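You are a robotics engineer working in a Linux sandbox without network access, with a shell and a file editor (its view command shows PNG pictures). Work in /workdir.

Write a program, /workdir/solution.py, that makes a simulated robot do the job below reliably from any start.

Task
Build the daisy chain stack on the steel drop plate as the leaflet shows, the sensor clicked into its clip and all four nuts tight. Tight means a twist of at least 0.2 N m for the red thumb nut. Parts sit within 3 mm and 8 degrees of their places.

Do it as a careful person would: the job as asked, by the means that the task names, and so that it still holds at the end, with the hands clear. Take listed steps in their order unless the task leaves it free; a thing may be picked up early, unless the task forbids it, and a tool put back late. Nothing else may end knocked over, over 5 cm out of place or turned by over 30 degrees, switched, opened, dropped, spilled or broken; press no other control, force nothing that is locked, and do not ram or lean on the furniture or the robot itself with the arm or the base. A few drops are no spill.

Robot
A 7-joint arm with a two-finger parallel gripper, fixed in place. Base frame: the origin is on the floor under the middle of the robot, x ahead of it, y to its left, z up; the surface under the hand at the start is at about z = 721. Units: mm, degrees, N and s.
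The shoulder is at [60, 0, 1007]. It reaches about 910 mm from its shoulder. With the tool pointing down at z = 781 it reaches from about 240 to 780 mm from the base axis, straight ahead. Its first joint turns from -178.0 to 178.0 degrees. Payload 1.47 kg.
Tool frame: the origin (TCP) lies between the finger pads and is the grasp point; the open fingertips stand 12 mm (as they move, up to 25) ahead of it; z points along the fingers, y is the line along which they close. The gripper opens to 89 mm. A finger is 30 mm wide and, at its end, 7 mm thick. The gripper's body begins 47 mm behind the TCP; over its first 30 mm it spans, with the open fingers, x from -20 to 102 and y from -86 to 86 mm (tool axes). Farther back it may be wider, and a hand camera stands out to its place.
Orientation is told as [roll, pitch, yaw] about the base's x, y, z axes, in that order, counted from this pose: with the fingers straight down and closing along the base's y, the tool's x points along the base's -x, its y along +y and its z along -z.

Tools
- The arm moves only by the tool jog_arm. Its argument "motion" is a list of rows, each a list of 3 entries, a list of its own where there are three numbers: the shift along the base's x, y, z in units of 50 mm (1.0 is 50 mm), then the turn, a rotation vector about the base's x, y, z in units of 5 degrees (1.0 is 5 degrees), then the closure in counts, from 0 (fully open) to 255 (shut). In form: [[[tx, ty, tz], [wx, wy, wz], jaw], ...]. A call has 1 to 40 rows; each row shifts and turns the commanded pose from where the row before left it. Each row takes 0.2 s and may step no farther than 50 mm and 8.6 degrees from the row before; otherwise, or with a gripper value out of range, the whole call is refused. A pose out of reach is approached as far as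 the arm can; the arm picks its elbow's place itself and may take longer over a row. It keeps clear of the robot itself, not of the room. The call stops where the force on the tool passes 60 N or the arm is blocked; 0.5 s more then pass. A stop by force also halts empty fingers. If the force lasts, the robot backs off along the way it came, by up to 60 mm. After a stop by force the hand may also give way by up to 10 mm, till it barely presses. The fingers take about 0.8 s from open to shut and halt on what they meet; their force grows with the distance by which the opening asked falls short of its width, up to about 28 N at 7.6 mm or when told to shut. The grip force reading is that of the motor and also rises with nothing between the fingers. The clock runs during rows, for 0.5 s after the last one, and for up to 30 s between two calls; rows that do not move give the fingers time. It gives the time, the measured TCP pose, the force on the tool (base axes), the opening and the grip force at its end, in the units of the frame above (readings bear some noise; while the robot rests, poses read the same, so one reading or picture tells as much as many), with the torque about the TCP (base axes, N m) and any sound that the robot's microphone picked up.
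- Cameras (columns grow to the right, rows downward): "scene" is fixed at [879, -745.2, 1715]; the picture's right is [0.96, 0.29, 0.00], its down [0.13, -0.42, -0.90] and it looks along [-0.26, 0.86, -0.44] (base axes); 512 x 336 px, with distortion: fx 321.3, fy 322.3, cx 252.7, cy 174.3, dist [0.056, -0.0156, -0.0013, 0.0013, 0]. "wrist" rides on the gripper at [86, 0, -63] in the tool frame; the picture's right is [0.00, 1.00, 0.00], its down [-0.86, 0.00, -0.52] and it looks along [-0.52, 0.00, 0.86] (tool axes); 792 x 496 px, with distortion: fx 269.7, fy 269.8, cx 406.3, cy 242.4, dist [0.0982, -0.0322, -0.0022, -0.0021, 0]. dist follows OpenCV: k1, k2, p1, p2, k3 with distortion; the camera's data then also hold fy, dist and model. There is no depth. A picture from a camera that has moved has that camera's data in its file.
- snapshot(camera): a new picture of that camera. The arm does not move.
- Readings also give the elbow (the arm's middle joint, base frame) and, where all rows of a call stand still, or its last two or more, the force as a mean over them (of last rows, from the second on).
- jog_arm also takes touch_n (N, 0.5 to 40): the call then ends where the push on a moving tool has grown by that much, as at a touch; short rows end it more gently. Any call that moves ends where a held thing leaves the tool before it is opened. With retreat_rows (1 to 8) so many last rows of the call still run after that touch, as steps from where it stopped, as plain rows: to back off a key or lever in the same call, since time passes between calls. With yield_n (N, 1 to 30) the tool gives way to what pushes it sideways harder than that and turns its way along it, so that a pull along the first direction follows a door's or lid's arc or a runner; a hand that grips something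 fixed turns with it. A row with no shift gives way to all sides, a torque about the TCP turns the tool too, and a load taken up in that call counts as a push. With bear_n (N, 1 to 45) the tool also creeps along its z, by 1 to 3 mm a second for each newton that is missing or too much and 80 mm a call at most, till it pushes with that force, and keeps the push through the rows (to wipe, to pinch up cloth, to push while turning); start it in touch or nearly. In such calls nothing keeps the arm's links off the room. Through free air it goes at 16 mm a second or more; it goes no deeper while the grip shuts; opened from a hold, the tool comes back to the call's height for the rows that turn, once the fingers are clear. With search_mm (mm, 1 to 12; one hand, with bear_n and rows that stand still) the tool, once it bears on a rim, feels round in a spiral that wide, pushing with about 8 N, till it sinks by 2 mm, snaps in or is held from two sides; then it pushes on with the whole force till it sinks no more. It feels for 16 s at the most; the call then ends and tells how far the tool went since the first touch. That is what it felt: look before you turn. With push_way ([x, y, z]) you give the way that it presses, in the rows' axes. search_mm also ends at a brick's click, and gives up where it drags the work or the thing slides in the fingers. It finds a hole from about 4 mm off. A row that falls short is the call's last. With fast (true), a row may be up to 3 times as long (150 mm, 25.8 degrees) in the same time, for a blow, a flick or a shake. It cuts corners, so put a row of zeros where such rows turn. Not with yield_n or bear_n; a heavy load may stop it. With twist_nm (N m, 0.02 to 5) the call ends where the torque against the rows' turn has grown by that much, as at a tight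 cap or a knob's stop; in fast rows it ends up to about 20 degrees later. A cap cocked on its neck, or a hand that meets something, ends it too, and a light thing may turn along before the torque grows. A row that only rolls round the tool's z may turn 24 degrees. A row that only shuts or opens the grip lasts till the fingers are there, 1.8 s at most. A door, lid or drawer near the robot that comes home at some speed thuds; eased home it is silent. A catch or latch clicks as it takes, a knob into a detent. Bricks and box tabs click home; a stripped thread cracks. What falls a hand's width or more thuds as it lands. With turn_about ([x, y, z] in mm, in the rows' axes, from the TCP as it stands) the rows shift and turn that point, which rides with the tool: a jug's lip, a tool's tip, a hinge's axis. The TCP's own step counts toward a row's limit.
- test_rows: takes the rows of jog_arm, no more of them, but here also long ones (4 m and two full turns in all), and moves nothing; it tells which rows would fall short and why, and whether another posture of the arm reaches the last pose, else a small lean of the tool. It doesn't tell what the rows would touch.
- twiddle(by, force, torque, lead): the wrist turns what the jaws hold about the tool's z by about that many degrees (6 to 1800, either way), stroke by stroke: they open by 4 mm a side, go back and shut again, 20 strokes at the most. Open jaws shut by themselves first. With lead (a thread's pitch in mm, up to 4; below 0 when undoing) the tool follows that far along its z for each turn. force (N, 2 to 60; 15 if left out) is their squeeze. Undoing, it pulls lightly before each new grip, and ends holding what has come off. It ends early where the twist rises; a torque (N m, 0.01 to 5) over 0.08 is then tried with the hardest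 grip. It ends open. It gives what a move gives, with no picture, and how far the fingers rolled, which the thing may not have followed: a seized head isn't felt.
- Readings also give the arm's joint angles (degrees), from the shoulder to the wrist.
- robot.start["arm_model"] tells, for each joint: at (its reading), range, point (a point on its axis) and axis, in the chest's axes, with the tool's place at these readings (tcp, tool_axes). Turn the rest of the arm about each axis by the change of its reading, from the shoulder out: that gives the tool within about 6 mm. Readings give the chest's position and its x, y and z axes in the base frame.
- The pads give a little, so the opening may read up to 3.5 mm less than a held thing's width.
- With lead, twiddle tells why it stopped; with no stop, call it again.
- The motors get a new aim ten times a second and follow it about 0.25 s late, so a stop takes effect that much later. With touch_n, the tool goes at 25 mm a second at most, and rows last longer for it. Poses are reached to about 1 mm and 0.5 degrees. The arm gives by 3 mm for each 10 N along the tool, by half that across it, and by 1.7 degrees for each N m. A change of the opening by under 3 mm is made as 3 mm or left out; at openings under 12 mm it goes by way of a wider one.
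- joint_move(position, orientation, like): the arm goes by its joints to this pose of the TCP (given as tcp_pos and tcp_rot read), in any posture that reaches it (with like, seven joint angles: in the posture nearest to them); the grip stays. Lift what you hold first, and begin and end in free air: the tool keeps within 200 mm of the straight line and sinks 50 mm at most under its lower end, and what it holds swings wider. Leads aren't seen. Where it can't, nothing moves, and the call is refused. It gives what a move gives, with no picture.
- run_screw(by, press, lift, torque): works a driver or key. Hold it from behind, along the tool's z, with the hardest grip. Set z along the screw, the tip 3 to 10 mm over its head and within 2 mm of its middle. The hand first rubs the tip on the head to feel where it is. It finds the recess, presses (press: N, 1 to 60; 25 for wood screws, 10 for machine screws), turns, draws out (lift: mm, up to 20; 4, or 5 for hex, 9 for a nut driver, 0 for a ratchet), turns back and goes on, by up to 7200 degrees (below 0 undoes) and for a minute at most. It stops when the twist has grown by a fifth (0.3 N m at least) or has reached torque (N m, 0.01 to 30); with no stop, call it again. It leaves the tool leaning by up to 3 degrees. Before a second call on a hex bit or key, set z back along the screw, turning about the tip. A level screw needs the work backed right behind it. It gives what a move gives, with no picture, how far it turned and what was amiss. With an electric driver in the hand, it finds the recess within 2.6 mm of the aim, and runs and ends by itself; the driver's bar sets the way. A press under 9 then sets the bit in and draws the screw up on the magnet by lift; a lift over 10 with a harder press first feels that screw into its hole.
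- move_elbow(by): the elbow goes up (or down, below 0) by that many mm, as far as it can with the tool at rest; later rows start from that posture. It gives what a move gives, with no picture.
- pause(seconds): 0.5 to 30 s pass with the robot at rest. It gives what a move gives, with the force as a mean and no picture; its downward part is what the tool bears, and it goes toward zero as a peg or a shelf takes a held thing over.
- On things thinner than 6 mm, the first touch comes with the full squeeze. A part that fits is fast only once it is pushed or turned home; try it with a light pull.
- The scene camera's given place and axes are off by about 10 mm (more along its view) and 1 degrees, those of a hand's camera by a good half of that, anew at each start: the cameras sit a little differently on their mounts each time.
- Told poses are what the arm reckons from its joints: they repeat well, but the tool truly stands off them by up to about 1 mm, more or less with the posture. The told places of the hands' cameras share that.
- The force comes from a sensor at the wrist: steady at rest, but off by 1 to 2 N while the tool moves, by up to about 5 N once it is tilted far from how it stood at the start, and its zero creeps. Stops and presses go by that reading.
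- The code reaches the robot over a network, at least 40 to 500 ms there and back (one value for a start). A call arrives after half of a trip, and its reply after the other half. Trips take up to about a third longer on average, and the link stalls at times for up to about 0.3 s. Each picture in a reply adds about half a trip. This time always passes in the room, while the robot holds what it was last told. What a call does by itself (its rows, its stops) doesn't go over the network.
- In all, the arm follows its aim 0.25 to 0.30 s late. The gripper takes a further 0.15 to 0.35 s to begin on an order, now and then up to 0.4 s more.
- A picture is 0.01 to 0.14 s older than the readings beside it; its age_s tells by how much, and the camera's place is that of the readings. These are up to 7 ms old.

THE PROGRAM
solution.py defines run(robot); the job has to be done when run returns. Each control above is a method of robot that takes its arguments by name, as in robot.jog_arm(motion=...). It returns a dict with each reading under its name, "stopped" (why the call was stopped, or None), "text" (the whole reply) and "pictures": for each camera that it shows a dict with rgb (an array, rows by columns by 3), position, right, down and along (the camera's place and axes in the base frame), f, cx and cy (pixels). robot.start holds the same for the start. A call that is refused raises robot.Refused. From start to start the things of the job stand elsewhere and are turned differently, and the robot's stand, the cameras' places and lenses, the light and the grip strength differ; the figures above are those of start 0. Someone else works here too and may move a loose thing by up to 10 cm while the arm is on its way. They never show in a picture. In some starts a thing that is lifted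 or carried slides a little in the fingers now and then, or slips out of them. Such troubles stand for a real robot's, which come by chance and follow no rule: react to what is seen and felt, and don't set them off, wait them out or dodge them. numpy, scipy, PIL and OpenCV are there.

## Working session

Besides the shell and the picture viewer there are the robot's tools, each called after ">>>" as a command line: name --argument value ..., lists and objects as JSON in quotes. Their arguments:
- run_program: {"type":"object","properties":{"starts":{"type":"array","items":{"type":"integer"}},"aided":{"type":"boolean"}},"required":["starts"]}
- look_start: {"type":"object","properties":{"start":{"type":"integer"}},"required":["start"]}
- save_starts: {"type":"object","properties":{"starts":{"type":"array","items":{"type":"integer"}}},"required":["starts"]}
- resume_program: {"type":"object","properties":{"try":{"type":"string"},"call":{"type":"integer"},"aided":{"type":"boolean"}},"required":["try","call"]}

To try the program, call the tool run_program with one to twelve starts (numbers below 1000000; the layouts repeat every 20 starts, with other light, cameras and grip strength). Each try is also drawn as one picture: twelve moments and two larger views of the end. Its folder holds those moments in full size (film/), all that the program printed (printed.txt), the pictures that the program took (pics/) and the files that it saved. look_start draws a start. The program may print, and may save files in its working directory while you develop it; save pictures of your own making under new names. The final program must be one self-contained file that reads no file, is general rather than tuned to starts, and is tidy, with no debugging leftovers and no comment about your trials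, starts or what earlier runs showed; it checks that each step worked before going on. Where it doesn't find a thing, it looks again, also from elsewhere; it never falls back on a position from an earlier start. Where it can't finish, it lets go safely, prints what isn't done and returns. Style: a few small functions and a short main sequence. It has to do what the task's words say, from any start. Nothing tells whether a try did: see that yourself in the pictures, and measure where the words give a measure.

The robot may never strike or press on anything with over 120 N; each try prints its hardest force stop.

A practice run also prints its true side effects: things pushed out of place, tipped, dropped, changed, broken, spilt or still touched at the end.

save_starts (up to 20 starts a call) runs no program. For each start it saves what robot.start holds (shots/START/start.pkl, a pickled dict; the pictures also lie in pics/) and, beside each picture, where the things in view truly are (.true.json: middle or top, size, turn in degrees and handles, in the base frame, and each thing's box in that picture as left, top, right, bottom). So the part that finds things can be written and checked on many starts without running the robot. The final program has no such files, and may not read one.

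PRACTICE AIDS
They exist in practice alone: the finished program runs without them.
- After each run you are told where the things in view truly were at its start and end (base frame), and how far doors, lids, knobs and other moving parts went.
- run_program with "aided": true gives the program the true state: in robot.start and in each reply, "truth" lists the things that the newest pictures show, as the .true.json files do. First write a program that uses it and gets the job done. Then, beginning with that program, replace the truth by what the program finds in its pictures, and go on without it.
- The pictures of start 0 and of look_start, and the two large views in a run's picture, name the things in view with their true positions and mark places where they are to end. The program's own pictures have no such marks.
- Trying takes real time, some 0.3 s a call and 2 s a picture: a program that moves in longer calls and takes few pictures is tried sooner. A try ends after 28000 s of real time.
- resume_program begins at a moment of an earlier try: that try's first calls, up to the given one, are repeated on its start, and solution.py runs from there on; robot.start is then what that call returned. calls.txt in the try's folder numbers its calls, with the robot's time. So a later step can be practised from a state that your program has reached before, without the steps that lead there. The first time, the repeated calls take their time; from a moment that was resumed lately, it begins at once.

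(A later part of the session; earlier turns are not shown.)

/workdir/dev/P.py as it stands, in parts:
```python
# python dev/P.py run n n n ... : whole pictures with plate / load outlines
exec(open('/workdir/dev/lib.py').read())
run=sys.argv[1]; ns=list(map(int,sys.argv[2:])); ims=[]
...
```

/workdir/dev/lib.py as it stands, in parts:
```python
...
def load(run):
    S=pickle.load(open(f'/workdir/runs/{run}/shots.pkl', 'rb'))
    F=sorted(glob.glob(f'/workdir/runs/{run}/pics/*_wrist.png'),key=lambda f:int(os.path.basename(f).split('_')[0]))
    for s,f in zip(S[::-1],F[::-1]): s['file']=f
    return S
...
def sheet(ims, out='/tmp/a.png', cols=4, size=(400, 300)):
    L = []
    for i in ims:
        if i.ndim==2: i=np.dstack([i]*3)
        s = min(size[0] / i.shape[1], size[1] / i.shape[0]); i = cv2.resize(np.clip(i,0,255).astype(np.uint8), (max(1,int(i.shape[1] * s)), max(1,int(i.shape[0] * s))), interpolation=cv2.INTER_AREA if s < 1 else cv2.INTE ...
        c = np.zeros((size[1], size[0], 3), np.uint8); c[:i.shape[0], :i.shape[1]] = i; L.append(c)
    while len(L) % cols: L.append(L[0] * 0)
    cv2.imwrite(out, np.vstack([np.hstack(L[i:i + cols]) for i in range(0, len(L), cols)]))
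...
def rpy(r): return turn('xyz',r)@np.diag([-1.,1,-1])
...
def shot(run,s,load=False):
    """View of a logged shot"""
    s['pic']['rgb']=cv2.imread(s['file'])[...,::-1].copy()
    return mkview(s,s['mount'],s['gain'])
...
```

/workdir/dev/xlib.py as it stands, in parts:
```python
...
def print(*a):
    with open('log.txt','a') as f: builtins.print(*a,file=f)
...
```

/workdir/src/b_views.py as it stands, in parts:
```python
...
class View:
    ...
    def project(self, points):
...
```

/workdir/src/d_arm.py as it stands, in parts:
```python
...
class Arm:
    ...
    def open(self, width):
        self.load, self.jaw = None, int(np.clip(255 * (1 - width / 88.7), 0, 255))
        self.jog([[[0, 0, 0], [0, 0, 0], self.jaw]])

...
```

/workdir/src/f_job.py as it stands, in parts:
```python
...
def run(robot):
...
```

```bash
cd /workdir; for s in 41 42 28 29 27; do echo "== $s"; grep -B1 "sight_load" runs/011_start$s/log.txt | grep -v "^--" | python -c "
import sys,re
o=''
for l in sys.stdin:
    if 'TRUE' in l: o=re.sub(r'\s+',' ',l.split('off')[1].strip()).replace('tilt ','t')
    elif 'sight_load' in l: print(('\n' if 'pick' in l else '  -> ')+l.split()[0],o,l.split()[-1],end=''); o=''
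" | grep -- "->" | awk '{d=$NF; for(i=1;i<=NF;i++) if($i=="->") b=$(i-1); x=d-b; if(x>0.55||x<-0.55) print; else n++} END{print n" others"}'; done; W=175 dev/L 011_start29 92 135 "TRUE"
```

```text
== 41
129 [ 1.8 -0.2 -2.57] t0 0.8  -> 135 [ 1.02 -0.82 -2.37] t0 1.4
220 [-1.59 0.13 0.53] t0 0.7  -> 226 [-1.43 0.13 1.54] t0 -0.0
9 others
== 42
95 [ 0.63 0.4 -1.28] t0 0.7  -> 101 [ 0.32 0.5 -0.98] t1 1.4
174 [ 2.18 -0.45 -0.31] t0 -0.8  -> 180 [2.43 0.03 0.48] t0 -1.5
11 others
== 28
278 [-0.24 -0.25 0.32] t0 0.2  -> 300 [0.79 0.54 0.62] t0 -0.4
468 [ 0.37 -0.02 0.8 ] t0 -0.1  -> 490 [0.46 0.88 5.41] t0 -2.5
10 others
== 29
309 [ 1.52 -0.28 -1.78] t0 0.5  -> 315 [ 1.01 0.33 -1.18] t0 1.4
342 [-0.82 0.35 -1.25] t0 1.3  -> 354 [-0.27 -0.43 0.15] t0 0.7
574 [ 0.63 -0.03 0.17] t0 0.2  -> 582 [-0.34 -0.16 0.66] t0 0.8
719 [-0.87 0.35 0.05] t0 0.2  -> 725 [-0.64 -0.84 0.16] t0 1.0
9 others
== 27
164 [-0.06 -0.46 -0.41] t0 0.6  -> 170 [ 0.27 -0.61 1.29] t0 -1.0
4 others
92 151 press_till_snap.feel {touch_n: 20} [375.0 412.7 768.3] [-0.1 1.1 -133.2] F [-4.5 -5.5 33.1] Tz 0.02 w 16.1 J7 14 foot [77.52 7.45 13.66] 
93 152 press_till_snap.feel {touch_n: 20} [375.2 413.0 767.3] [-0.1 1.2 -133.2] F [-3.8 -6.0 33.4] Tz 0.01 w 16.1 J7 14 foot [77.45 7.86 12.66] 
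94 153 press_till_snap.feel {touch_n: 20} [375.2 413.2 765.9] [-0.1 1.3 -133.2] F [-3.5 -4.5 33.4] Tz 0.01 w 16.1 J7 14 foot [77.3 8.06 11.26] 
95 154 press_till_snap.feel {touch_n: 20} [375.5 413.5 765.1] [0.1 1.0 -133.2] F [-4.5 -5.9 35.7] Tz -0.03 w 16.1 J7 14 foot [77.42 8.31 10.46] 
96 155 press_till_snap.feel {touch_n: 20} [375.7 413.7 765.0] [0.2 0.6 -133.1] F [-5.0 -6.2 39.4] Tz -0.08 w 16.1 J7 14 foot [77.49 8.36 10.36] 
97 156 press_till_snap.feel {touch_n: 20} [375.8 413.8 764.9] [0.3 0.4 -133.1] F [-4.1 -4.6 38.5] Tz 0.14 w 16.1 J7 14 foot [77.55 8.39 10.26] 
98 157 press_till_snap.feel {touch_n: 20} [375.8 413.8 764.9] [0.3 0.4 -133.2] F [-4.5 -6.9 43.5] Tz 0.06 w 16.1 J7 14 foot [77.55 8.39 10.26] 
99 158 press_till_snap.feel {touch_n: 20} [375.9 413.8 764.9] [0.3 0.4 -133.2] F [-5.9 -8.6 47.6] Tz -0.12 w 16.1 J7 14 foot [77.62 8.46 10.26] 
100 160 press_till_snap.feel {touch_n: 40} [373.6 410.6 764.8] [-0.1 0.5 -133.2] F [1.8 1.3 8.1] Tz 0.01 w 16.1 J7 14 foot [78.03 4.62 10.16] 
101 162 open [373.4 410.4 764.8] [-0.1 0.4 -133.2] F [0.0 0.1 -0.3] Tz 0.01 w 27.9 J7 14 
102 163 move [371.1 406.9 780.5] [-0.4 0.1 -133.2] F [-0.1 -0.3 -0.4] Tz 0.01 w 27.9 J7 13 
103 165 open [372.2 407.3 782.8] [-0.4 0.1 -133.2] F [0.2 -0.2 0.7] Tz 0.01 w 9.7 J7 13 STOP stopped in row 1: the held thing left the tool
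104 166 move [371.6 407.8 787.1] [-0.1 0.4 -133.2] F [0.2 -0.1 -0.5] Tz 0.02 w 9.7 J7 13 
105 168 feel {touch_n: 3} [372.3 407.7 781.4] [-0.1 0.4 -133.2] F [0.0 0.0 0.6] Tz 0.0 w 9.7 J7 13 STOP stopped in row 9: touch
106 170 press_till_snap.feel {touch_n: 20} [372.4 407.8 781.3] [-0.1 0.4 -133.2] F [-1.4 -2.0 6.4] Tz 0.01 w 9.7 J7 13 
107 171 press_till_snap.feel {touch_n: 20} [372.4 407.9 781.2] [-0.2 0.3 -133.1] F [-2.0 -3.9 11.4] Tz 0.01 w 9.7 J7 13 
108 173 press_till_snap.feel {touch_n: 20} [372.4 408.0 780.5] [0.0 0.0 -133.2] F [-3.0 -5.9 17.8] Tz 0.02 w 9.7 J7 13 
109 174 press_till_snap.feel {touch_n: 20} [372.5 408.4 780.4] [0.0 0.0 -133.1] F [-4.5 -6.9 23.0] Tz 0.03 w 9.9 J7 13 
110 175 press_till_snap.feel {touch_n: 20} [372.5 408.4 780.3] [0.0 0.0 -133.1] F [-5.5 -8.3 26.8] Tz 0.01 w 9.9 J7 13 
111 177 press_till_snap.feel {touch_n: 20} [376.0 410.0 780.8] [0.3 0.3 -133.0] F [-1.0 -2.3 3.9] Tz 0.04 w 8.4 J7 14 STOP stopped in row 2: touch
112 179 press_till_snap.feel {touch_n: 20} [375.9 410.3 780.7] [0.2 0.3 -132.9] F [-3.6 -3.9 9.3] Tz 0.05 w 8.8 J7 13 
113 180 press_till_snap.feel {touch_n: 20} [376.6 412.0 780.5] [0.2 0.5 -132.9] F [-3.3 -3.5 13.4] Tz 0.05 w 9.2 J7 13 
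114 182 press_till_snap.feel {touch_n: 20} [376.6 412.1 780.4] [0.1 0.5 -132.9] F [-5.0 -4.4 18.6] Tz 0.05 w 9.2 J7 13 
115 183 press_till_snap.feel {touch_n: 20} [376.5 412.2 780.2] [0.0 0.4 -132.9] F [-6.6 -6.6 24.7] Tz 0.05 w 9.9 J7 13 
116 185 press_till_snap.feel {touch_n: 20} [377.6 413.8 780.3] [0.2 0.4 -132.9] F [-5.0 -5.3 25.4] Tz 0.09 w 5.3 J7 13 
117 186 press_till_snap.feel {touch_n: 20} [378.2 414.6 779.2] [0.4 0.7 -132.9] F [-5.1 -4.0 27.4] Tz -0.03 w 18.0 J7 14 
118 187 press_till_snap.feel {touch_n: 20} [378.0 414.8 779.9] [0.4 0.8 -132.9] F [-5.8 -6.3 31.3] Tz -0.01 w 8.4 J7 14 
119 188 press_till_snap.feel {touch_n: 20} [378.0 414.9 779.9] [0.4 0.8 -132.8] F [-6.5 -6.8 33.7] Tz -0.01 w 8.4 J7 14 
120 190 press_till_snap.feel {touch_n: 20} [377.9 414.9 779.8] [0.5 0.7 -132.8] F [-7.5 -8.3 37.6] Tz 0.0 w 8.4 J7 14 
121 191 press_till_snap.feel {touch_n: 20} [378.0 414.9 779.8] [0.4 0.7 -132.8] F [-7.7 -7.7 38.7] Tz 0.0 w 8.4 J7 14 
122 192 press_till_snap.feel {touch_n: 40} [377.8 413.2 780.6] [0.3 0.9 -132.8] F [-0.1 0.8 8.0] Tz 0.02 w 7.7 J7 14 
122 192 MISHAP click_in the sensor didnt click in
123 194 recover.let_go.open [377.9 412.8 780.7] [0.2 0.9 -132.9] F [0.2 -0.1 -0.5] Tz 0.01 w 26.4 J7 14 
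125 197 on_seat.open [376.1 410.4 833.4] [0.3 0.3 -132.9] F [0.1 0.0 -0.3] Tz 0.01 w 88.9 J7 12 
129 199 > on_seat.follow_plate.rate steel [316.86 466.47 720.8 ] yaw -43.9 tilt 0.0/-22 s=0.38 loc [-1.55 4. 0. ]
129 199 > on_seat.rate sensor [374.51 411.72 734.5 ] yaw -43.9 tilt 0.0/-21 s=0.23 loc [79.51 0.55 13.7 ]
131 202 grasp.open [398.7 385.0 835.6] [0.0 0.0 -133.1] F [0.0 -0.2 -0.2] Tz 0.02 w 31.7 J7 7 
132 205 grasp.travel [374.8 411.8 835.4] [-0.2 0.1 136.0] F [0.2 0.0 -0.4] Tz 0.0 w 31.7 J7 98 
133 206 grasp.travel [375.2 412.1 796.5] [-0.1 0.1 136.1] F [-0.2 0.1 -0.1] Tz 0.01 w 31.7 J7 99 
134 206 > grasp.rate sensor [374.87 412.57 734.5 ] yaw -44.5 tilt 0.0/-22 s=0.14 loc [79.18 1.42 13.7 ]
134 206 MISHAP grasp the sensor has moved
135 208 recover.let_go.open [375.1 412.1 796.5] [-0.2 0.1 136.1] F [-0.1 0.1 -0.3] Tz 0.01 w 43.6 J7 99 
```

```bash
cd /workdir; W=175 dev/L 011_start29 80 91 "TRUE"; grep -h HEARD runs/011*/log.txt | sed -E 's/^([0-9]+) [0-9]+ ([^ ]+).*F (\[[^]]*\]).*HEARD/\1 \2 \3/' | cut -c1-150;  W=175 dev/L 011_start29 316 326 "TRUE"
```

```text
80 135 > put_on.line_up.sight_load 1.3
81 136 put_on.line_up [371.2 407.6 781.0] [-0.1 -0.2 -133.2] F [0.3 -0.2 -0.2] Tz 0.02 w 16.1 J7 13 foot [78.47 0.39 26.36] 
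82 137 put_on.line_up [371.0 407.6 778.0] [-0.1 -0.1 -133.2] F [0.2 -0.1 -0.1] Tz 0.01 w 16.1 J7 13 foot [78.33 0.31 23.36] 
82 137 > put_on.line_up steel [315.12 462.56 720.8 ] yaw -45.1 tilt 0.0/-22 s=0.51
83 139 put_on.feel_way_in.feel {touch_n: 4} [371.1 407.6 771.3] [-0.1 -0.1 -133.2] F [0.1 0.0 0.0] Tz 0.01 w 16.1 J7 14 foot [78.4 0.38 16.66] 
84 141 press_till_snap.feel {touch_n: 20} [371.7 408.3 771.1] [-0.1 0.2 -133.2] F [-0.5 -1.1 6.7] Tz 0.02 w 16.1 J7 14 foot [78.32 1.47 16.46] 
85 142 press_till_snap.feel {touch_n: 20} [372.5 409.5 771.1] [-0.1 0.4 -133.2] F [-1.3 -2.1 11.7] Tz 0.02 w 16.1 J7 14 foot [78.03 3.01 16.46] 
86 144 press_till_snap.feel {touch_n: 20} [373.0 410.3 771.3] [-0.1 0.5 -133.2] F [-1.9 -3.2 16.8] Tz 0.04 w 16.1 J7 14 foot [77.82 3.98 16.66] 
87 145 press_till_snap.feel {touch_n: 20} [373.6 410.6 771.0] [-0.1 0.7 -133.2] F [-2.8 -4.1 21.9] Tz 0.0 w 16.1 J7 14 foot [78.02 4.74 16.36] 
88 146 press_till_snap.feel {touch_n: 20} [374.0 411.6 771.0] [-0.1 0.9 -133.2] F [-4.2 -4.8 27.1] Tz 0.02 w 16.1 J7 14 foot [77.59 5.85 16.36] 
89 148 press_till_snap.feel {touch_n: 20} [374.4 412.1 770.9] [-0.1 1.0 -133.2] F [-3.8 -4.8 30.0] Tz 0.01 w 16.1 J7 14 foot [77.52 6.54 16.26] 
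90 149 press_till_snap.feel {touch_n: 20} [374.2 412.0 770.7] [-0.1 1.0 -133.2] F [-4.5 -6.0 32.0] Tz 0.01 w 16.1 J7 14 foot [77.45 6.33 16.06] 
91 150 press_till_snap.feel {touch_n: 20} [374.8 412.4 769.3] [-0.1 1.1 -133.2] F [-4.4 -5.6 33.1] Tz 0.01 w 16.1 J7 14 foot [77.59 7.1 14.66] 
87 click_in.press_till_snap.feel.move [-3.9, -7.0, 16.9] snap 
113 click_in.press_till_snap.feel.move [-1.8, -3.2, 7.8] snap 
320 click_in.press_till_snap.feel.move [-1.6, -4.3, 5.6] snap 
107 click_in.press_till_snap.feel.move [-3.0, -2.9, 13.4] snap 
109 click_in.press_till_snap.feel.move [-2.3, -3.5, 14.6] snap 
316 427 put_on.line_up [373.2 412.7 781.8] [-0.1 0.1 -134.3] F [-0.1 -0.1 -0.8] Tz 0.0 w 16.1 J7 12 foot [78.03 0.15 26.91] 
317 428 put_on.line_up [373.4 412.6 778.5] [-0.1 0.1 -134.3] F [-0.1 -0.2 -0.4] Tz 0.0 w 16.1 J7 12 foot [78.25 0.21 23.61] 
317 428 > put_on.line_up steel [316.68 466.59 720.8 ] yaw -43.9 tilt 0.0/-15 s=0.51
318 430 put_on.feel_way_in.feel {touch_n: 4} [373.1 412.2 771.5] [-0.1 0.1 -134.3] F [-0.5 -1.0 0.3] Tz 0.0 w 16.1 J7 12 foot [78.31 -0.28 16.61] 
319 432 press_till_snap.feel {touch_n: 20} [373.1 411.9 771.1] [-0.1 0.0 -134.3] F [-2.0 -4.8 6.8] Tz 0.05 w 16.1 J7 12 foot [78.51 -0.56 16.21] 
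320 433 press_till_snap.feel {touch_n: 20} [373.2 411.9 767.2] [0.0 0.0 -134.4] F [-1.6 -4.3 5.6] Tz 0.01 w 16.1 J7 12 foot [78.65 -0.49 12.31] HEARD snap 
321 434 press_till_snap.feel {touch_n: 40} [373.2 411.9 767.2] [0.0 0.0 -134.4] F [-0.1 -2.9 1.2] Tz 0.01 w 16.1 J7 12 foot [78.65 -0.49 12.31] 
322 436 let_go.open [372.9 412.4 767.1] [0.0 0.0 -134.4] F [0.1 -0.2 -0.3] Tz 0.0 w 27.9 J7 12 
324 438 on_seat.open [373.0 412.6 835.8] [-0.3 0.2 -134.4] F [0.0 -0.4 -0.3] Tz 0.0 w 88.9 J7 10 
```

```bash
cd /workdir; cat > dev/C.py <<'E'
# python dev/C.py run:n[:x,y,z][:half] ... crops round a base point (default: between the fingertips)
exec(open('/workdir/dev/lib.py').read())
ims=[]
for a in sys.argv[1:]:
    a=a.split(':'); run=a[0]; s=[s for s in load(run) if s['n']<=int(a[1])][-1]
    v=shot(run,s); p=np.array(eval(a[2]),float) if len(a)>2 and a[2] else s['r']['tcp_pos']+rpy(s['r']['tcp_rot'])@[0,0,40]
    h=int(a[3]) if len(a)>3 else 70
    u=v.project(p[None])[0].clip([h,h],[792-h,496-h]).astype(int)
    im=cv2.resize(np.clip(v.rgb*v.gain,0,255).astype(np.uint8)[u[1]-h:u[1]+h,u[0]-h:u[0]+h,::-1],(320,320),interpolation=cv2.INTER_CUBIC)
    cv2.putText(im,run[9:]+' %d'%s['n'],(3,18),0,.6,(0,0,255),2); ims.append(im)
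sheet(ims,cols=min(5,len(ims)),size=(320,320))
E
W=200 dev/L 011_start29 136 252 "TRUE\|travel\|open" | grep -v "press_till" | cut -c1-170 | head -50
```

```text
141 212 > on_seat.follow_plate.rate steel [316.68 467.14 720.8 ] yaw -43.9 tilt 0.0/-21 s=0.15 loc [-0.59 0.36 0. ]
147 219 > on_seat.follow_plate.find_plate.find clip: 
155 226 > on_seat.follow_plate.find_plate.find clip: 
155 226 MISHAP on_seat.follow_plate the plate is out of sight
161 231 > on_seat.follow_plate.rate steel [315.93 466.32 720.8 ] yaw -43.8 tilt 0.0/-23 s=0.33 loc [-0.56 -0.75 0. ]
161 231 > on_seat.rate sensor [372.64 410.7 734.15] yaw -43.8 tilt 0.0/-23 s=0.26 loc [79.43 -0.85 13.35]
166 238 > grasp.rate sensor [372.24 410.89 734.15] yaw -45.5 tilt 0.0/-25 s=0.09 loc [79.01 -0.99 13.35]
166 238 MISHAP grasp the sensor has moved
173 244 > on_seat.follow_plate.rate steel [316.62 467.12 720.8 ] yaw -43.9 tilt 0.0/-22 s=0.18 loc [-0.05 1.05 0. ]
179 252 > on_seat.follow_plate.find_plate.find clip: clip [374.54 411.1 720.56] yaw 47.2 tilt 0.0/19 s=0.31
179 252 > on_seat.follow_plate.find_plate.rate steel [316.93 466.35 720.71] yaw -44.0 tilt 0.0/-4 s=0.32 loc [0.7 0.71 -0.09]
179 252 > on_seat.follow_plate.rate steel [316.93 466.35 720.71] yaw -44.0 tilt 0.0/-4 s=0.32 loc [0.7 0.71 -0.09]
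179 252 > on_seat.rate sensor [374.63 411.84 736.17] yaw -44.3 tilt 0.0/-2 s=0.18 loc [79.37 0.84 15.37]
202 276 > locate.take_stock.find sensor: sensor [380.1 417.78 734.68] yaw -49.5 tilt 89.7/-135 s=0.29
202 276 > locate.take_stock.find sensor: sensor [381.69 418.4 742.11] yaw -125.4 tilt 87.7/-135 s=0.38
207 284 > locate.find sensor: 
207 284 > locate.find sensor: 
229 308 > locate.take_stock.find sensor: sensor [365.55 403.73 728.42] yaw 60.3 tilt 88.4/46 s=0.29
229 308 > locate.take_stock.find sensor: sensor [380.1 420.19 742.78] yaw 160.6 tilt 88.8/-135 s=0.36
234 314 > locate.find sensor: sensor [365.23 417.23 741.55] yaw 15.5 tilt 88.2/-44 s=0.30
239 321 > pick.grasp.rate sensor [366.25 416.98 741.55] yaw 14.9 tilt 88.2/-45 s=0.02 loc [69.77 -1.27 20.75]
239 321 MISHAP pick.grasp the sensor has moved
246 329 > on_seat.follow_plate.rate steel [316.21 467.26 720.8 ] yaw -43.9 tilt 0.0/-14 s=0.14 loc [-1.15 0.16 0. ]
252 337 > on_seat.follow_plate.find_plate.find clip: clip [373.03 412.12 720.44] yaw 47.1 tilt 0.0/18 s=0.35
252 337 > on_seat.follow_plate.find_plate.rate steel [316.12 466.72 721.03] yaw -43.8 tilt 0.0/-6 s=0.36 loc [-0.84 -0.3 0.23]
252 337 > on_seat.follow_plate.rate steel [316.12 466.72 721.03] yaw -43.8 tilt 0.0/-6 s=0.36 loc [-0.84 -0.3 0.23]
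252 337 > on_seat.rate sensor [373. 413.28 734.86] yaw -44.3 tilt 0.0/-7 s=0.17 loc [78.05 0.8 14.06]
```

```bash
cd /workdir; R=011_start29; python dev/C.py $R:74 $R:80 $R:127:374,412,745:40 $R:129:374,412,745:40 $R:134:374,412,745:50 $R:161:374,412,745:40 $R:166:374,412,745:50 $R:234:374,412,745:50 $R:239:374,412,745:50 $R:315; python - <<'E'
exec(open('/workdir/dev/lib.py').read())
for s in load('011_start29'):
    if s['n'] in (66,74,80,127,134,166,239):
        print(s['n'],[{k:v for k,v in t.items() if k in('centre','tilt','yaw')} for t in s['truth'] if 'sensor' in t['name']])
for s in load('011_start42'):
    if 640<s['n']<1000 and 'on_seat' in s['name']:
        print(s['n'],[(t['yaw'],t['centre'][2]) for t in s['truth'] if 'nut' in t['name'] and t['centre'][2]>770],end=' ')
E
```

```text
66 [{'centre': [77.0, 474.0, 733.0], 'yaw': 7.0, 'tilt': 0}]
74 [{'centre': [77.0, 474.0, 733.0], 'yaw': 11.0, 'tilt': 0}]
80 [{'centre': [372.0, 409.0, 768.0], 'yaw': 47.0, 'tilt': 0}]
127 [{'centre': [372.0, 411.0, 746.0], 'yaw': 46.0, 'tilt': 73}]
134 [{'centre': [372.0, 411.0, 746.0], 'yaw': 46.0, 'tilt': 73}]
166 [{'centre': [372.0, 411.0, 746.0], 'yaw': 46.0, 'tilt': 73}]
239 [{'centre': [372.0, 411.0, 746.0], 'yaw': 46.0, 'tilt': 73}]
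724 [(-168.0, 787.0)] 726 [(-168.0, 787.0)] 728 [(-168.0, 787.0)] 730 [(-168.0, 787.0)] 732 [(-168.0, 787.0)] 734 [(-168.0, 787.0)] 736 [(-168.0, 787.0)] 738 [(-168.0, 787.0)] 740 [(-168.0, 787.0)] 744 [(-168.0, 787.0)] 746 [(-168.0, 787.0)] 748 [(-168.0, 787.0)] 750 [(-168.0, 787.0)] 752 [(-168.0, 787.0)] 754 [(-168.0, 787.0)] 756 [(-168.0, 787.0)] 758 [(-168.0, 787.0)] 760 [(-168.0, 787.0)] 788 [(-170.0, 787.0)] 790 [(-170.0, 787.0)] 792 [(-170.0, 787.0)] 794 [(-170.0, 787.0)] 796 [(-170.0, 787.0)] 798 [(-170.0, 787.0)] 800 [(-170.0, 787.0)] 802 [(-170.0, 787.0)] 804 [(-170.0, 787.0)] 888 [(-170.0, 787.0), (-166.0, 787.0)] 890 [(-170.0, 787.0), (-166.0, 787.0)] 892 [(-170.0, 787.0), (-166.0, 787.0)] 894 [(-170.0, 787.0), (-166.0, 787.0)] 896 [(-170.0, 787.0), (-166.0, 787.0)] 898 [(-170.0, 787.0), (-166.0, 787.0)] 900 [(-170.0, 787.0), (-166.0, 787.0)] 902 [(-170.0, 787.0), (-166.0, 787.0)] 904 [(-170.0, 787.0), (-166.0, 787.0)] 908 [(-170.0, 787.0), (-166.0, 787.0)] 910 [(-170.0, 787.0), (-166.0, 787.0)] 974 [(-170.0, 787.0), (-176.0, 787.0)] 976 [(-170.0, 787.0), (-176.0, 787.0)] 
```

View /tmp/a.png

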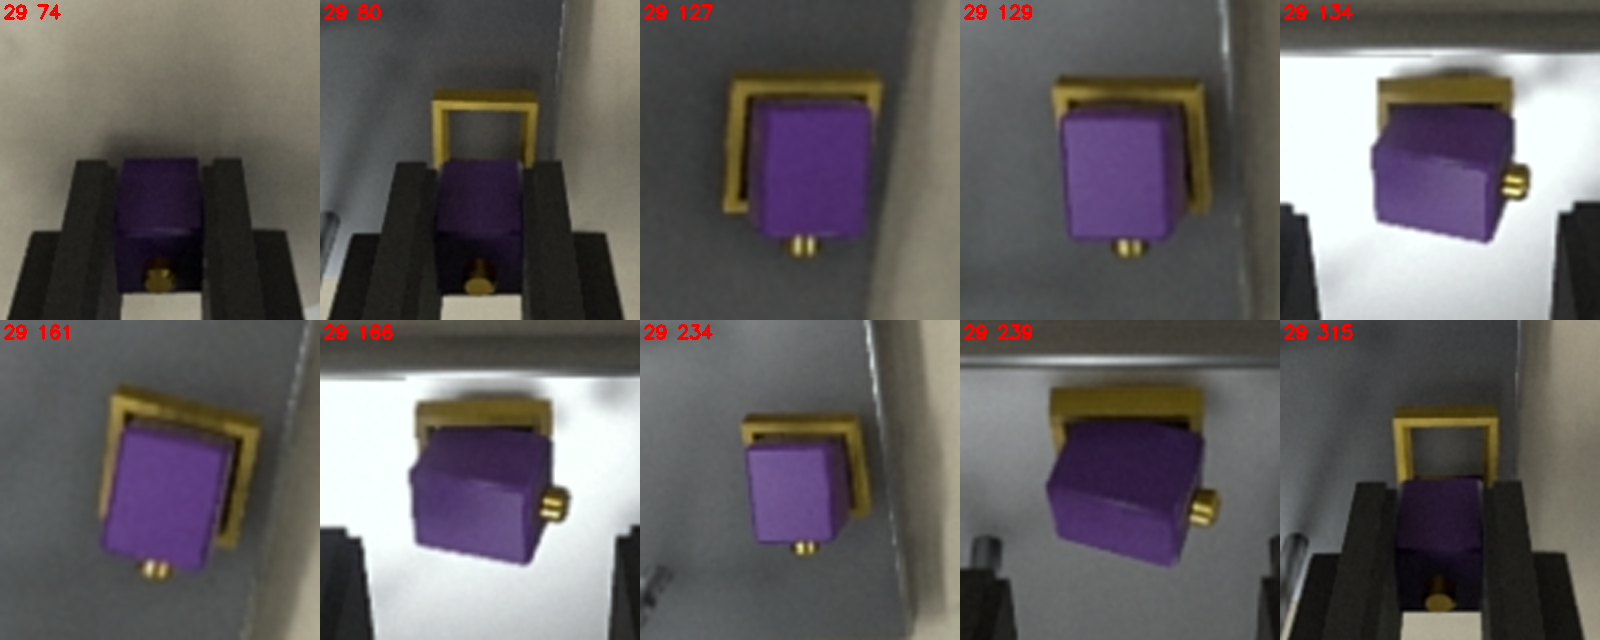

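```bash
cd /workdir; for s in 41 42 27 28; do echo == $s; awk '/DONE sensor/{exit} /feel_way_in|press_till/' runs/011_start$s/log.txt | sed -E 's/.*F (\[[^]]*\]).*foot/\1/; s/ +/ /g' | cut -c1-60 | tr '\n' ';'; echo; awk '/DONE sensor/{exit} /grasp.rate|touch_plate z|sight_load|locate.find/' runs/011_start$s/log.txt | cut -c1-130| sed -E 's/ +/ /g'; done; grep -n "clip\|sensor" dev/v1.py dev/v0.py | head -20
```

```text
== 41
[-0.3, -0.1, 0.2] [78.26 -0.29 17.43] STOP stopped in row 8:;[-2.5, -2.3, 6.1] [78.24 -0.35 17.43] ;[-4.8, -4.6, 11.6] [78.24 -0.35 17.33] ;[-6.8, -6.6, 16.4] [78.55 0.04 16.83] ;[-6.3, -6.2, 17.2] [78.46 1.04 14.33] ;[-5.0, -5.2, 17.6] [78.37 2.15 11.43] ;[-5.1, -5.8, 20.4] [78.46 2.36 10.43] ;[-7.2, -7.8, 26.0] [78.46 2.3 10.43] ;[-8.4, -9.1, 29.6] [78.53 2.31 10.43] ;[-9.0, -9.8, 31.5] [78.53 2.31 10.33] ;[-10.4, -11.2, 35.2] [78.46 2.32 10.33] ;[-11.1, -11.8, 37.0] [78.46 2.32 10.33] ;[-12.8, -13.4, 40.8] [78.46 2.32 10.33] ;[-14.2, -14.8, 44.3] [78.46 2.32 10.33] ;[-15.0, -15.5, 46.3] [78.54 2.39 10.33] ;[0.3, -0.5, 7.5] [78.53 2.37 10.43] ;105 154 click_in.press_till_snap.feel.move {'touch_n': 20} [;106 156 click_in.press_till_snap.feel.move {'touch_n': 20} [;107 157 click_in.press_till_snap.feel.move {'touch_n': 20} [;108 158 click_in.press_till_snap.feel.move {'touch_n': 40} [;
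38 74 > .touch_plate z 713.10 mount [-1.35 -0.21 -3.12 0.15 0.19 0.63]
45 82 > fetch.locate.find sensor: sensor [443.86 539.99 719.77] yaw -57.5 tilt 87.7/-44 s=0.60
50 87 > fetch.pick.grasp.rate sensor [443.31 539.95 719.77] yaw -57.6 tilt 87.7/-44 s=0.60 loc [-26.16 97.44 6.67]
53 91 > fetch.pick.sight_load 0.5
67 111 > fetch.locate.find sensor: sensor [293.3 406.04 712.23] yaw 60.8 tilt 0.0/80 s=0.54
72 115 > fetch.pick.grasp.rate sensor [293.71 405.89 712.23] yaw 60.7 tilt 0.0/75 s=0.55 loc [ -47.98 -102.24 -0.87]
75 119 > fetch.pick.sight_load 0.8
81 124 > put_on.line_up.sight_load 0.6
== 42
[0.4, -0.1, 0.4] [79.2 0.2 16.92] STOP stopped in row 8: tou;[-2.0, -2.9, 6.7] [79.13 0.27 16.92] ;[-4.9, -4.1, 13.1] [79.13 0.27 16.92] ;[-6.4, -5.1, 16.4] [79.27 0.2 15.52] ;[-6.4, -4.9, 16.7] [79.27 0.07 12.62] ;[-2.3, -3.5, 14.6] [79.44 1.06 9.32] HEARD snap ;[3.6, 0.6, 2.0] [79.43 1.12 9.32] ;
38 90 > .touch_plate z 726.60 mount [ 2.4 1.38 -9.7 -0.15 0.06 0.22]
44 98 > fetch.locate.find sensor: sensor [396.47 501.79 733.76] yaw -41.9 tilt 89.7/-118 s=0.52
49 105 > fetch.pick.grasp.rate sensor [396.64 501.74 733.76] yaw -40.6 tilt 89.7/-117 s=0.55 loc [-183.08 90.34 7.16]
52 111 > fetch.pick.sight_load 0.1
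65 139 > fetch.locate.find sensor: sensor [519.6 371.08 734.88] yaw 159.2 tilt 87.1/131 s=0.52
70 146 > fetch.pick.grasp.rate sensor [519.73 370.74 734.88] yaw 157.9 tilt 87.1/129 s=0.53 loc [-3.48 97.77 8.28]
73 152 > fetch.pick.sight_load -0.5
87 182 > fetch.locate.find sensor: sensor [393.59 165.39 725.72] yaw 40.5 tilt 0.0/26 s=0.50
92 189 > fetch.pick.grasp.rate sensor [393.64 165.16 725.72] yaw 38.2 tilt 0.0/34 s=0.52 loc [ 69.57 -132.07 -0.88]
95 195 > fetch.pick.sight_load 0.7
101 203 > put_on.line_up.sight_load 1.4
== 27
[0.2, 0.3, 0.0] [78.83 -0.13 16.05] ;[-0.5, -0.9, 4.3] [78.62 -0.04 15.15] ;[-2.4, -4.1, 10.7] [78.49 0.05 14.95] ;[-3.9, -7.0, 16.9] [78.64 0.12 14.15] HEARD snap ;[0.1, 0.2, 0.8] [78.71 0.11 14.15] ;
38 80 > .touch_plate z 709.80 mount [-5.34 0.11 5.39 0.16 -0.11 0.33]
45 89 > fetch.locate.find sensor: sensor [156.59 568.73 717.79] yaw 122.4 tilt 89.4/-175 s=0.51
50 94 > fetch.pick.grasp.rate sensor [157.63 568.83 717.79] yaw 123.0 tilt 89.4/-174 s=0.52 loc [-123.53 2.44 7.99]
53 98 > fetch.pick.sight_load 0.5
67 120 > fetch.locate.find sensor: sensor [ 10.47 476.38 709.85] yaw 16.2 tilt 0.0/87 s=0.55
72 127 > fetch.pick.grasp.rate sensor [ 10.4 476.2 709.85] yaw 15.8 tilt 0.0/77 s=0.49 loc [-174.18 -163.97 0.05]
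75 131 > fetch.pick.sight_load 0.8
81 138 > put_on.line_up.sight_load 0.5
== 28
[0.1, -0.6, 0.5] [78.81 -0.46 16.65] ;[0.0, -0.5, 2.3] [78.82 -0.32 14.25] ;[-1.8, -3.2, 7.8] [79.19 -0.72 12.95] HEARD snap ;[0.2, 0.1, 0.3] [79.19 -0.79 12.95] ;
38 86 > .touch_plate z 713.20 mount [ 2.33 5.04 -3.47 -0.09 -0.57 -0.46]
44 96 > fetch.locate.find sensor: 
44 96 > fetch.locate.find sensor: 
71 134 > fetch.locate.find sensor: sensor [321.43 530.91 720.99] yaw -167.3 tilt 89.0/152 s=0.51
76 142 > fetch.pick.grasp.rate sensor [322.59 530.54 720.99] yaw -165.6 tilt 89.0/153 s=0.57 loc [ 4. 99.33 7.79]
79 147 > fetch.pick.sight_load 0.3
94 174 > fetch.locate.find sensor: sensor [224.76 331.56 712.35] yaw 62.5 tilt 0.0/91 s=0.52
99 180 > fetch.pick.grasp.rate sensor [224.64 331.27 712.35] yaw 63.1 tilt 0.0/93 s=0.53 loc [ 49.94 -117.92 -0.85]
102 186 > fetch.pick.sight_load 0.8
108 193 > put_on.line_up.sight_load 1.1
dev/v1.py:58:    off = s[k] + .25 * np.clip((c - a) / (2 * b - a - c + 1e-6), -1, 1)
```

```bash
cd /workdir; for s in 41 42 27 28 29; do echo == $s; grep "feel_way_in.feel.move {'touch_n': 4}\|lower_home\|DONE" runs/011_start$s/log.txt | sed -E 's/.*DONE (..).*/\1#/; s/^([0-9]+) .*(way_in|lower).*F \[([^,]*), ([^,]*), ([^]]*)\].*foot \[ *[^ ]+ +[^ ]+ +([^ ]+) *\].*/\6(\3,\4,\5)/' | tr '\n' ' ' | tr '#' '\n' | cut -c1-260; done
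```

```text
== 41
17.43(-0.3,-0.1,0.2) se
 57.04(-0.1,-0.5,0.2) 56.24(-0.7,-0.3,-0.2) 15.24(-2.6,-1.8,0.3) 14.04(-2.8,-1.9,0.8) si
 55.28(-2.1,1.8,0.8) 14.68(-1.1,1.3,0.5) si
 54.24(0.3,0.0,0.1) 14.64(-0.6,-1.0,3.2) si
 58.53(0.4,0.3,0.3) 58.63(-0.1,-0.6,0.5) 53.43(-0.1,0.0,0.2) 14.73(0.3,-0.1,-0.3) si
 54.79(-0.1,0.1,-0.1) 25.89(0.3,0.0,-0.1) gr
 59.08(0.0,-0.2,0.6) 58.98(0.5,0.1,0.5) 53.78(0.5,0.0,-0.2) 28.28(-1.1,-1.5,0.6) br
 55.42(0.5,0.2,0.1) 27.42(0.2,-0.6,0.4) br
 54.9(-0.3,2.9,0.8) 28.(-0.5,2.8,0.6) br
 60.12(0.1,0.0,0.5) 59.92(0.1,0.0,0.9) 55.32(-1.6,1.8,0.6) 27.22(-1.5,2.5,0.6) br
 55.02(0.5,0.2,-0.6) 51.62(0.1,0.0,-0.7) 
== 42
16.92(0.4,-0.1,0.4) se
 54.49(0.7,0.1,-0.4) 13.99(0.8,0.2,-0.4) si
 60.59(0.5,0.0,0.2) 60.49(0.3,-0.1,-0.2) 60.09(0.7,0.0,-0.4) 60.59(0.7,0.2,0.1) 60.59(0.7,0.2,0.0) 60.49(0.8,0.1,0.2) 54.79(0.8,0.3,-0.1) 13.89(0.7,0.4,-0.4) si
 55.04(0.9,0.4,-0.3) 14.74(0.9,0.0,0.8) si
 59.58(0.8,0.4,-0.6) 59.58(0.7,0.2,0.0) 54.78(1.1,0.5,-0.4) 14.58(0.8,0.3,-0.3) si
 53.89(0.9,0.8,-0.9) 26.09(0.6,0.4,0.8) gr
 54.88(1.0,0.1,-0.5) 27.58(1.1,0.5,-1.0) br
 54.93(0.8,0.6,-1.1) 27.43(1.1,0.3,-1.1) br
 55.79(0.7,0.4,-1.1) 27.39(0.5,0.5,-0.2) br
 59.62(0.5,-0.3,-0.7) 60.42(0.6,0.2,-0.5) 54.02(1.2,0.5,-1.0) 27.12(1.0,0.3,-0.8) br
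 54.22(0.7,0.5,-1.4) 51.92(0.5,-0.1,0.2) bl
 59.49(0.3,-0.2,-0.7) th
 58.73(0.3,0.6,-0.5) th
 
== 27
16.05(0.2,0.3,0.0) se
 53.68(0.2,0.2,0.2) 14.38(-0.2,0.0,0.0) si
 54.86(0.2,0.1,0.1) 14.46(0.2,0.4,0.1) si
 54.07(1.0,1.3,0.2) 14.57(0.6,0.1,1.3) si
 
== 28
16.65(0.1,-0.6,0.5) se
 60.26(0.2,-0.1,0.3) 60.26(0.0,0.0,0.5) 58.86(-0.1,-0.1,0.1) 60.26(0.3,-0.2,0.6) 60.26(0.3,-0.1,0.1) 60.16(0.2,-0.2,0.5) 54.16(0.3,-0.3,-0.2) 13.66(0.3,-0.1,0.2) si
 54.87(0.4,0.0,0.1) 13.77(0.0,0.0,0.2) si
 53.99(0.1,-0.2,0.3) 13.79(0.1,0.0,0.1) si
 55.29(0.0,0.0,0.3) 13.59(0.0,0.0,0.1) si
 53.42(0.5,0.0,-0.1) 26.92(0.0,-0.1,-0.4) gr
 55.26(0.0,0.0,0.2) 27.86(0.1,-0.1,1.2) br
 58.27(0.0,-0.6,-0.3) 59.47(0.2,0.3,0.8) 55.07(0.5,0.1,0.1) 27.67(0.2,0.1,-0.3) br
 54.16(0.0,0.0,0.0) 27.96(0.6,-0.1,1.1) br
 55.31(0.3,-0.3,-0.3) 27.61(0.5,0.1,0.9) br
 55.87(-0.3,-0.1,-0.4) 51.77(0.0,-0.4,0.5) 
== 29
16.66(0.1,0.0,0.0) 16.61(-0.5,-1.0,0.3) se
 55.35(0.0,0.0,-0.1) 12.95(0.2,0.1,-0.6) si
 59.68(-0.2,-0.2,0.3) 59.58(0.0,0.0,0.3) 54.38(0.0,-0.1,0.0) 12.98(-0.1,-0.4,-0.3) si
 56.16(0.0,-0.5,3.4) 56.36(-0.3,0.0,-0.1) 55.76(0.1,-0.1,0.3) 55.76(0.0,-0.3,0.3) 435 575 MISHAP lower_home the silver spacer didn't go home 54.64(0.1,-0.1,0.0) 13.94(0.1,-0.3,0.0) si
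 55.21(0.1,-0.2,0.4) 14.51(0.0,-0.3,0.0) si
 53.76(0.1,-0.2,-0.2) 26.16(0.4,-0.3,0.8) gr
 58.86(0.1,-0.2,0.4) 58.96(0.1,-0.1,0.7) 55.07(-0.6,2.2,-0.2) 27.67(-1.2,2.2,-0.1) br
 60.39(0.3,-0.3,0.6) 60.49(0.3,-0.2,0.6) 54.39(2.7,0.2,0.4) 26.89(3.2,0.5,0.4) br
 54.7(0.9,3.2,0.3) 28.(1.3,1.1,2.6) br
 55.26(1.0,2.6,0.3) 27.36(1.1,3.0,1.6) br
 54.69(0.0,-0.2,-0.3) 51.79(0.0,-0.2,-0.1) bl
 
```

```bash
cd /workdir; awk '$1>=640 && $1<=660 || $1>=830 && $1<=975' runs/011_start42/log.txt | grep "screw_down.roll\|start_thread\|shut" | sed -E "s/screw_down\.//; s/regrip_nut.shut.open/sh/; s/'|,//g; s/STOP stopped in//; s/: the torque.*//; s/\[[0-9.]+ [0-9.]+ ([0-9.]+)\]/\1/; s/foot.*\]//" | cut -c1-120; python - <<'E'
exec(open('/workdir/dev/lib.py').read())
for r in ('011_start41','011_start42','011_start27','011_start28','011_start29','009_start20','009_start21'):
    print(r,[s['r']['finger_force'] for s in load(r) if s['load']][:8])
E
```

```text
646 1102 start_thread.roll {bear_n: 4} 814.1 [0.0 0.1 71.0] F [-1.9 -2.8 5.8] Tz 0.01 w 24.4 J7 142   
647 1104 start_thread.feel.move {touch_n: 10} 814.1 [0.0 0.1 70.8] F [-1.0 -2.5 4.2] Tz 0.01 w 24.4 J7 143   
648 1106 start_thread.feel.move {touch_n: 3} 814.1 [-0.2 0.2 71.0] F [0.8 -2.6 -0.5] Tz -0.03 w 24.4 J7 143    row 8: to
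652 1115 sh  813.5 [0.2 -0.2 13.3] F [0.6 -1.8 -0.8] Tz -0.02 w 24.4 J7 -140   
653 1119 roll {twist_nm: 0.15} 812.9 [0.0 0.1 73.8] F [1.0 -1.3 -0.9] Tz -0.02 w 24.4 J7 140   
657 1127 sh  812.6 [0.0 0.0 13.6] F [0.8 -2.0 -0.5] Tz -0.02 w 24.4 J7 -140   
658 1131 roll {twist_nm: 0.15} 812.0 [0.1 0.1 73.9] F [1.1 -0.8 -0.9] Tz -0.02 w 24.4 J7 140   
830 1487 start_thread.feel.move {touch_n: 3} 813.4 [0.1 -0.2 56.5] F [-0.5 2.0 -0.3] Tz -0.04 w 23.5 J7 141    row 7: to
834 1495 sh  813.7 [0.1 -0.2 -2.6] F [0.4 2.2 -0.6] Tz -0.03 w 24.1 J7 -138   
835 1499 roll {twist_nm: 0.15} 812.9 [0.1 -0.3 58.7] F [0.0 3.0 -0.6] Tz -0.02 w 23.5 J7 139   
839 1508 sh  813.8 [0.0 -0.3 -2.4] F [0.8 3.2 -0.7] Tz -0.03 w 23.5 J7 -138   
840 1511 roll {twist_nm: 0.15} 812.9 [0.0 -0.5 59.4] F [-0.1 3.7 -0.5] Tz 0.0 w 23.5 J7 139   
844 1520 sh  812.2 [0.0 -0.2 -2.0] F [0.4 1.8 -0.7] Tz -0.02 w 24.1 J7 -139   
845 1523 roll {twist_nm: 0.15} 811.3 [0.1 -0.5 58.9] F [0.8 4.3 -0.5] Tz 0.0 w 24.1 J7 139   
849 1532 sh  811.8 [0.2 -0.3 -2.3] F [0.9 1.3 -0.5] Tz 0.0 w 24.1 J7 -138   
850 1536 roll {twist_nm: 0.15} 810.8 [0.0 -0.2 59.1] F [-0.2 3.8 -0.7] Tz 0.0 w 24.1 J7 139   
854 1544 sh  810.9 [-0.1 -0.1 -1.9] F [0.6 1.3 -0.9] Tz -0.01 w 24.1 J7 -138   
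855 1548 roll {twist_nm: 0.15} 809.9 [0.0 -0.2 59.8] F [-0.4 3.1 -0.8] Tz 0.0 w 24.1 J7 138   
859 1557 sh  810.2 [0.0 -0.2 -2.4] F [0.6 2.7 -0.7] Tz 0.01 w 24.1 J7 -138   
860 1559 roll {twist_nm: 0.15} 809.7 [-0.1 -0.4 -161.6] F [-2.6 0.2 0.6] Tz 0.0 w 24.1 J7 10   
861 1564 roll {twist_nm: 0.12} 809.3 [0.1 -0.2 48.8] F [0.2 4.3 -0.7] Tz 0.01 w 24.1 J7 148   
865 1573 sh  809.4 [-0.1 0.0 -3.4] F [1.0 2.2 -0.8] Tz -0.01 w 24.4 J7 -137   
866 1576 roll {twist_nm: 0.12} 809.2 [-0.1 -0.3 -69.6] F [0.1 0.2 -0.6] Tz -0.11 w 23.5 J7 -75    row 9
870 1583 sh  808.6 [-0.1 -0.5 15.6] F [0.4 2.5 -0.6] Tz 0.03 w 24.1 J7 -154   
871 1595 roll {twist_nm: 0.3} 808.6 [0.0 -0.2 -42.1] F [0.6 2.5 -0.6] Tz 0.07 w 24.4 J7 -100   
872 1596 roll {twist_nm: 0.12} 808.7 [-0.1 -0.2 -58.9] F [0.5 0.7 -0.4] Tz -0.1 w 24.1 J7 -85    row 4
876 1603 sh  808.6 [0.0 -0.3 16.3] F [0.1 2.4 -0.6] Tz -0.05 w 24.4 J7 -154   
877 1614 roll {twist_nm: 0.3} 808.3 [-0.1 0.0 -41.3] F [0.2 0.3 -0.5] Tz 0.11 w 24.4 J7 -101   
878 1616 roll {twist_nm: 0.12} 808.1 [-0.2 0.1 -61.7] F [0.3 0.1 -0.4] Tz -0.1 w 24.1 J7 -82    row 4
882 1623 sh  808.4 [-0.1 -0.1 16.4] F [0.1 2.0 -0.5] Tz -0.06 w 24.4 J7 -154   
883 1634 roll {twist_nm: 0.3} 808.2 [-0.1 0.1 -35.8] F [0.6 0.7 -0.4] Tz -0.01 w 24.1 J7 -106    row 36
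917 1683 grasp.shut.open  808.2 [0.0 0.0 -161.4] F [1.0 -1.4 0.0] Tz -0.04 w 24.4 J7 14   
921 1691 sh  807.2 [0.0 -0.1 13.0] F [1.2 -1.9 0.1] Tz -0.05 w 24.4 J7 -148   
922 1692 roll {twist_nm: 0.12} 806.2 [-0.3 0.0 -0.4] F [-0.3 -1.1 -0.3] Tz -0.1 w 23.5 J7 -135    row 3
926 1699 sh  806.4 [-0.3 -0.1 24.8] F [0.5 1.0 -0.2] Tz 0.01 w 24.1 J7 -158   
927 1710 roll {twist_nm: 0.3} 806.0 [-0.2 0.0 -33.0] F [1.3 0.9 -2.4] Tz 0.04 w 23.5 J7 -105   
928 1711 roll {twist_nm: 0.12} 805.9 [-0.2 0.0 -34.1] F [-0.6 -0.4 -0.3] Tz -0.11 w 23.5 J7 -104    row 2
932 1718 sh  807.1 [-0.2 -0.1 22.6] F [-0.3 2.2 -0.2] Tz 0.04 w 24.1 J7 -155   
933 1730 roll {twist_nm: 0.3} 806.1 [-0.2 0.2 -35.2] F [1.3 1.0 -0.3] Tz 0.04 w 23.5 J7 -102   
934 1731 roll {twist_nm: 0.12} 806.0 [-0.2 0.2 -37.5] F [-0.6 -0.5 -0.1] Tz -0.06 w 24.1 J7 -100    row 2
938 1738 sh  805.8 [-0.2 0.1 22.4] F [0.3 0.9 0.0] Tz 0.03 w 24.1 J7 -154   
939 1748 roll {twist_nm: 0.3} 805.4 [-0.2 0.1 -35.4] F [0.6 0.5 -0.4] Tz 0.1 w 23.5 J7 -101   
940 1750 roll {twist_nm: 0.12} 805.3 [-0.2 0.1 -37.6] F [1.1 -0.1 -0.4] Tz -0.07 w 24.1 J7 -99    row 2
944 1756 sh  807.4 [-0.3 0.0 23.2] F [1.0 -0.8 0.0] Tz 0.02 w 24.1 J7 -154   
945 1768 roll {twist_nm: 0.3} 806.0 [-0.2 0.3 -34.8] F [2.7 1.7 -5.0] Tz 0.0 w 24.1 J7 -102   
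946 1770 roll {twist_nm: 0.12} 806.1 [-0.3 0.4 -37.4] F [-2.4 -1.1 0.0] Tz -0.14 w 23.5 J7 -99    row 2
950 1777 sh  805.5 [-0.3 0.3 23.6] F [1.6 -1.8 0.3] Tz 0.03 w 23.5 J7 -154   
951 1788 roll {twist_nm: 0.3} 804.5 [-0.2 0.4 -34.3] F [1.0 0.3 -0.1] Tz 0.0 w 24.1 J7 -102   
952 1789 roll {twist_nm: 0.12} 804.5 [-0.2 0.4 -38.2] F [1.5 0.1 -0.4] Tz -0.16 w 23.5 J7 -98    row 2
956 1795 sh  809.0 [-0.2 0.2 23.6] F [1.6 -1.8 -0.1] Tz -0.09 w 24.1 J7 -154   
957 1807 roll {twist_nm: 0.3} 808.5 [-0.2 0.6 -34.2] F [0.9 0.9 -0.4] Tz -0.06 w 24.1 J7 -102   
958 1808 roll {twist_nm: 0.12} 808.5 [-0.1 0.7 -39.3] F [1.3 0.2 -0.2] Tz -0.14 w 23.5 J7 -97    row 3
962 1815 sh  807.7 [-0.1 0.5 24.1] F [1.1 -1.5 0.0] Tz -0.13 w 24.1 J7 -154   
963 1826 roll {twist_nm: 0.3} 807.6 [-0.1 0.5 -34.1] F [0.9 0.3 -0.3] Tz -0.02 w 24.4 J7 -101   
964 1828 roll {twist_nm: 0.12} 807.8 [-0.1 0.5 -40.5] F [1.1 -0.1 -0.4] Tz -0.08 w 23.5 J7 -95    row 3
968 1834 sh  807.0 [-0.3 0.3 24.1] F [1.3 -2.6 0.5] Tz -0.1 w 24.1 J7 -154   
969 1838 roll {twist_nm: 0.3} 806.5 [-0.5 0.6 15.8] F [1.1 -0.9 -0.2] Tz -0.06 w 24.1 J7 -146    row 7
011_start41 [27.5, 27.6, 27.7, 26.8, 27.9, 27.9, 28.4, 27.7]
011_start42 [27.8, 28.1, 27.5, 27.9, 28.1, 28.3, 28.0, 27.8]
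011_start27 [27.6, 27.9, 28.2, 28.0, 28.1, 27.9, 27.7, 27.9]
011_start28 [23.2, 22.6, 23.4, 23.3, 23.0, 23.1, 23.1, 22.6]
011_start29 [27.9, 28.1, 28.2, 28.5, 28.1, 28.0, 27.9, 28.1]
009_start20 [27.8, 28.0, 27.8, 27.8, 27.4, 27.3, 28.0, 28.4]
009_start21 [28.7, 27.6, 27.5, 27.7, 27.7, 27.9, 28.0, 27.6]
```

```bash
cd /workdir; cat > solution.py <<'E'
import numpy as np
def run(robot):
    def yaw():
        T=robot.snapshot(camera='wrist')['truth']
        return [t['yaw'] for t in T if 'nut' in t['name'] and abs(t['centre'][0]-497)<10 and t['centre'][2]>770]
    Z=[[0,0,0],[0,0,0],255]
    def roll(a,n=1,j=255,**k): return robot.jog_arm(motion=[[[0,0,0],[0,0,-a/5/n],j]]*n,**k)
    def show(t,r): print(t,r['tcp_rot'][2],r['torque'][2],r['grip_width'],r['finger_force'],yaw(),(r['stopped'] or '')[:200])
    show('s',robot.start)
    show('a',roll(36,10))
    for i in range(26): show(i,roll(3,2))
    r=robot.twiddle(by=90,force=28,torque=0.25,lead=1); print(r['text'][:60],[l for l in r['text'].split('\n') if ':' not in l[:18]]); show('tw',r)
    r=robot.twiddle(by=90,force=28,torque=0.4,lead=1); print([l for l in r['text'].split('\n') if ':' not in l[:18]]); show('tw',r)
    print(r['text'])
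E
```

```text
(no output)
```

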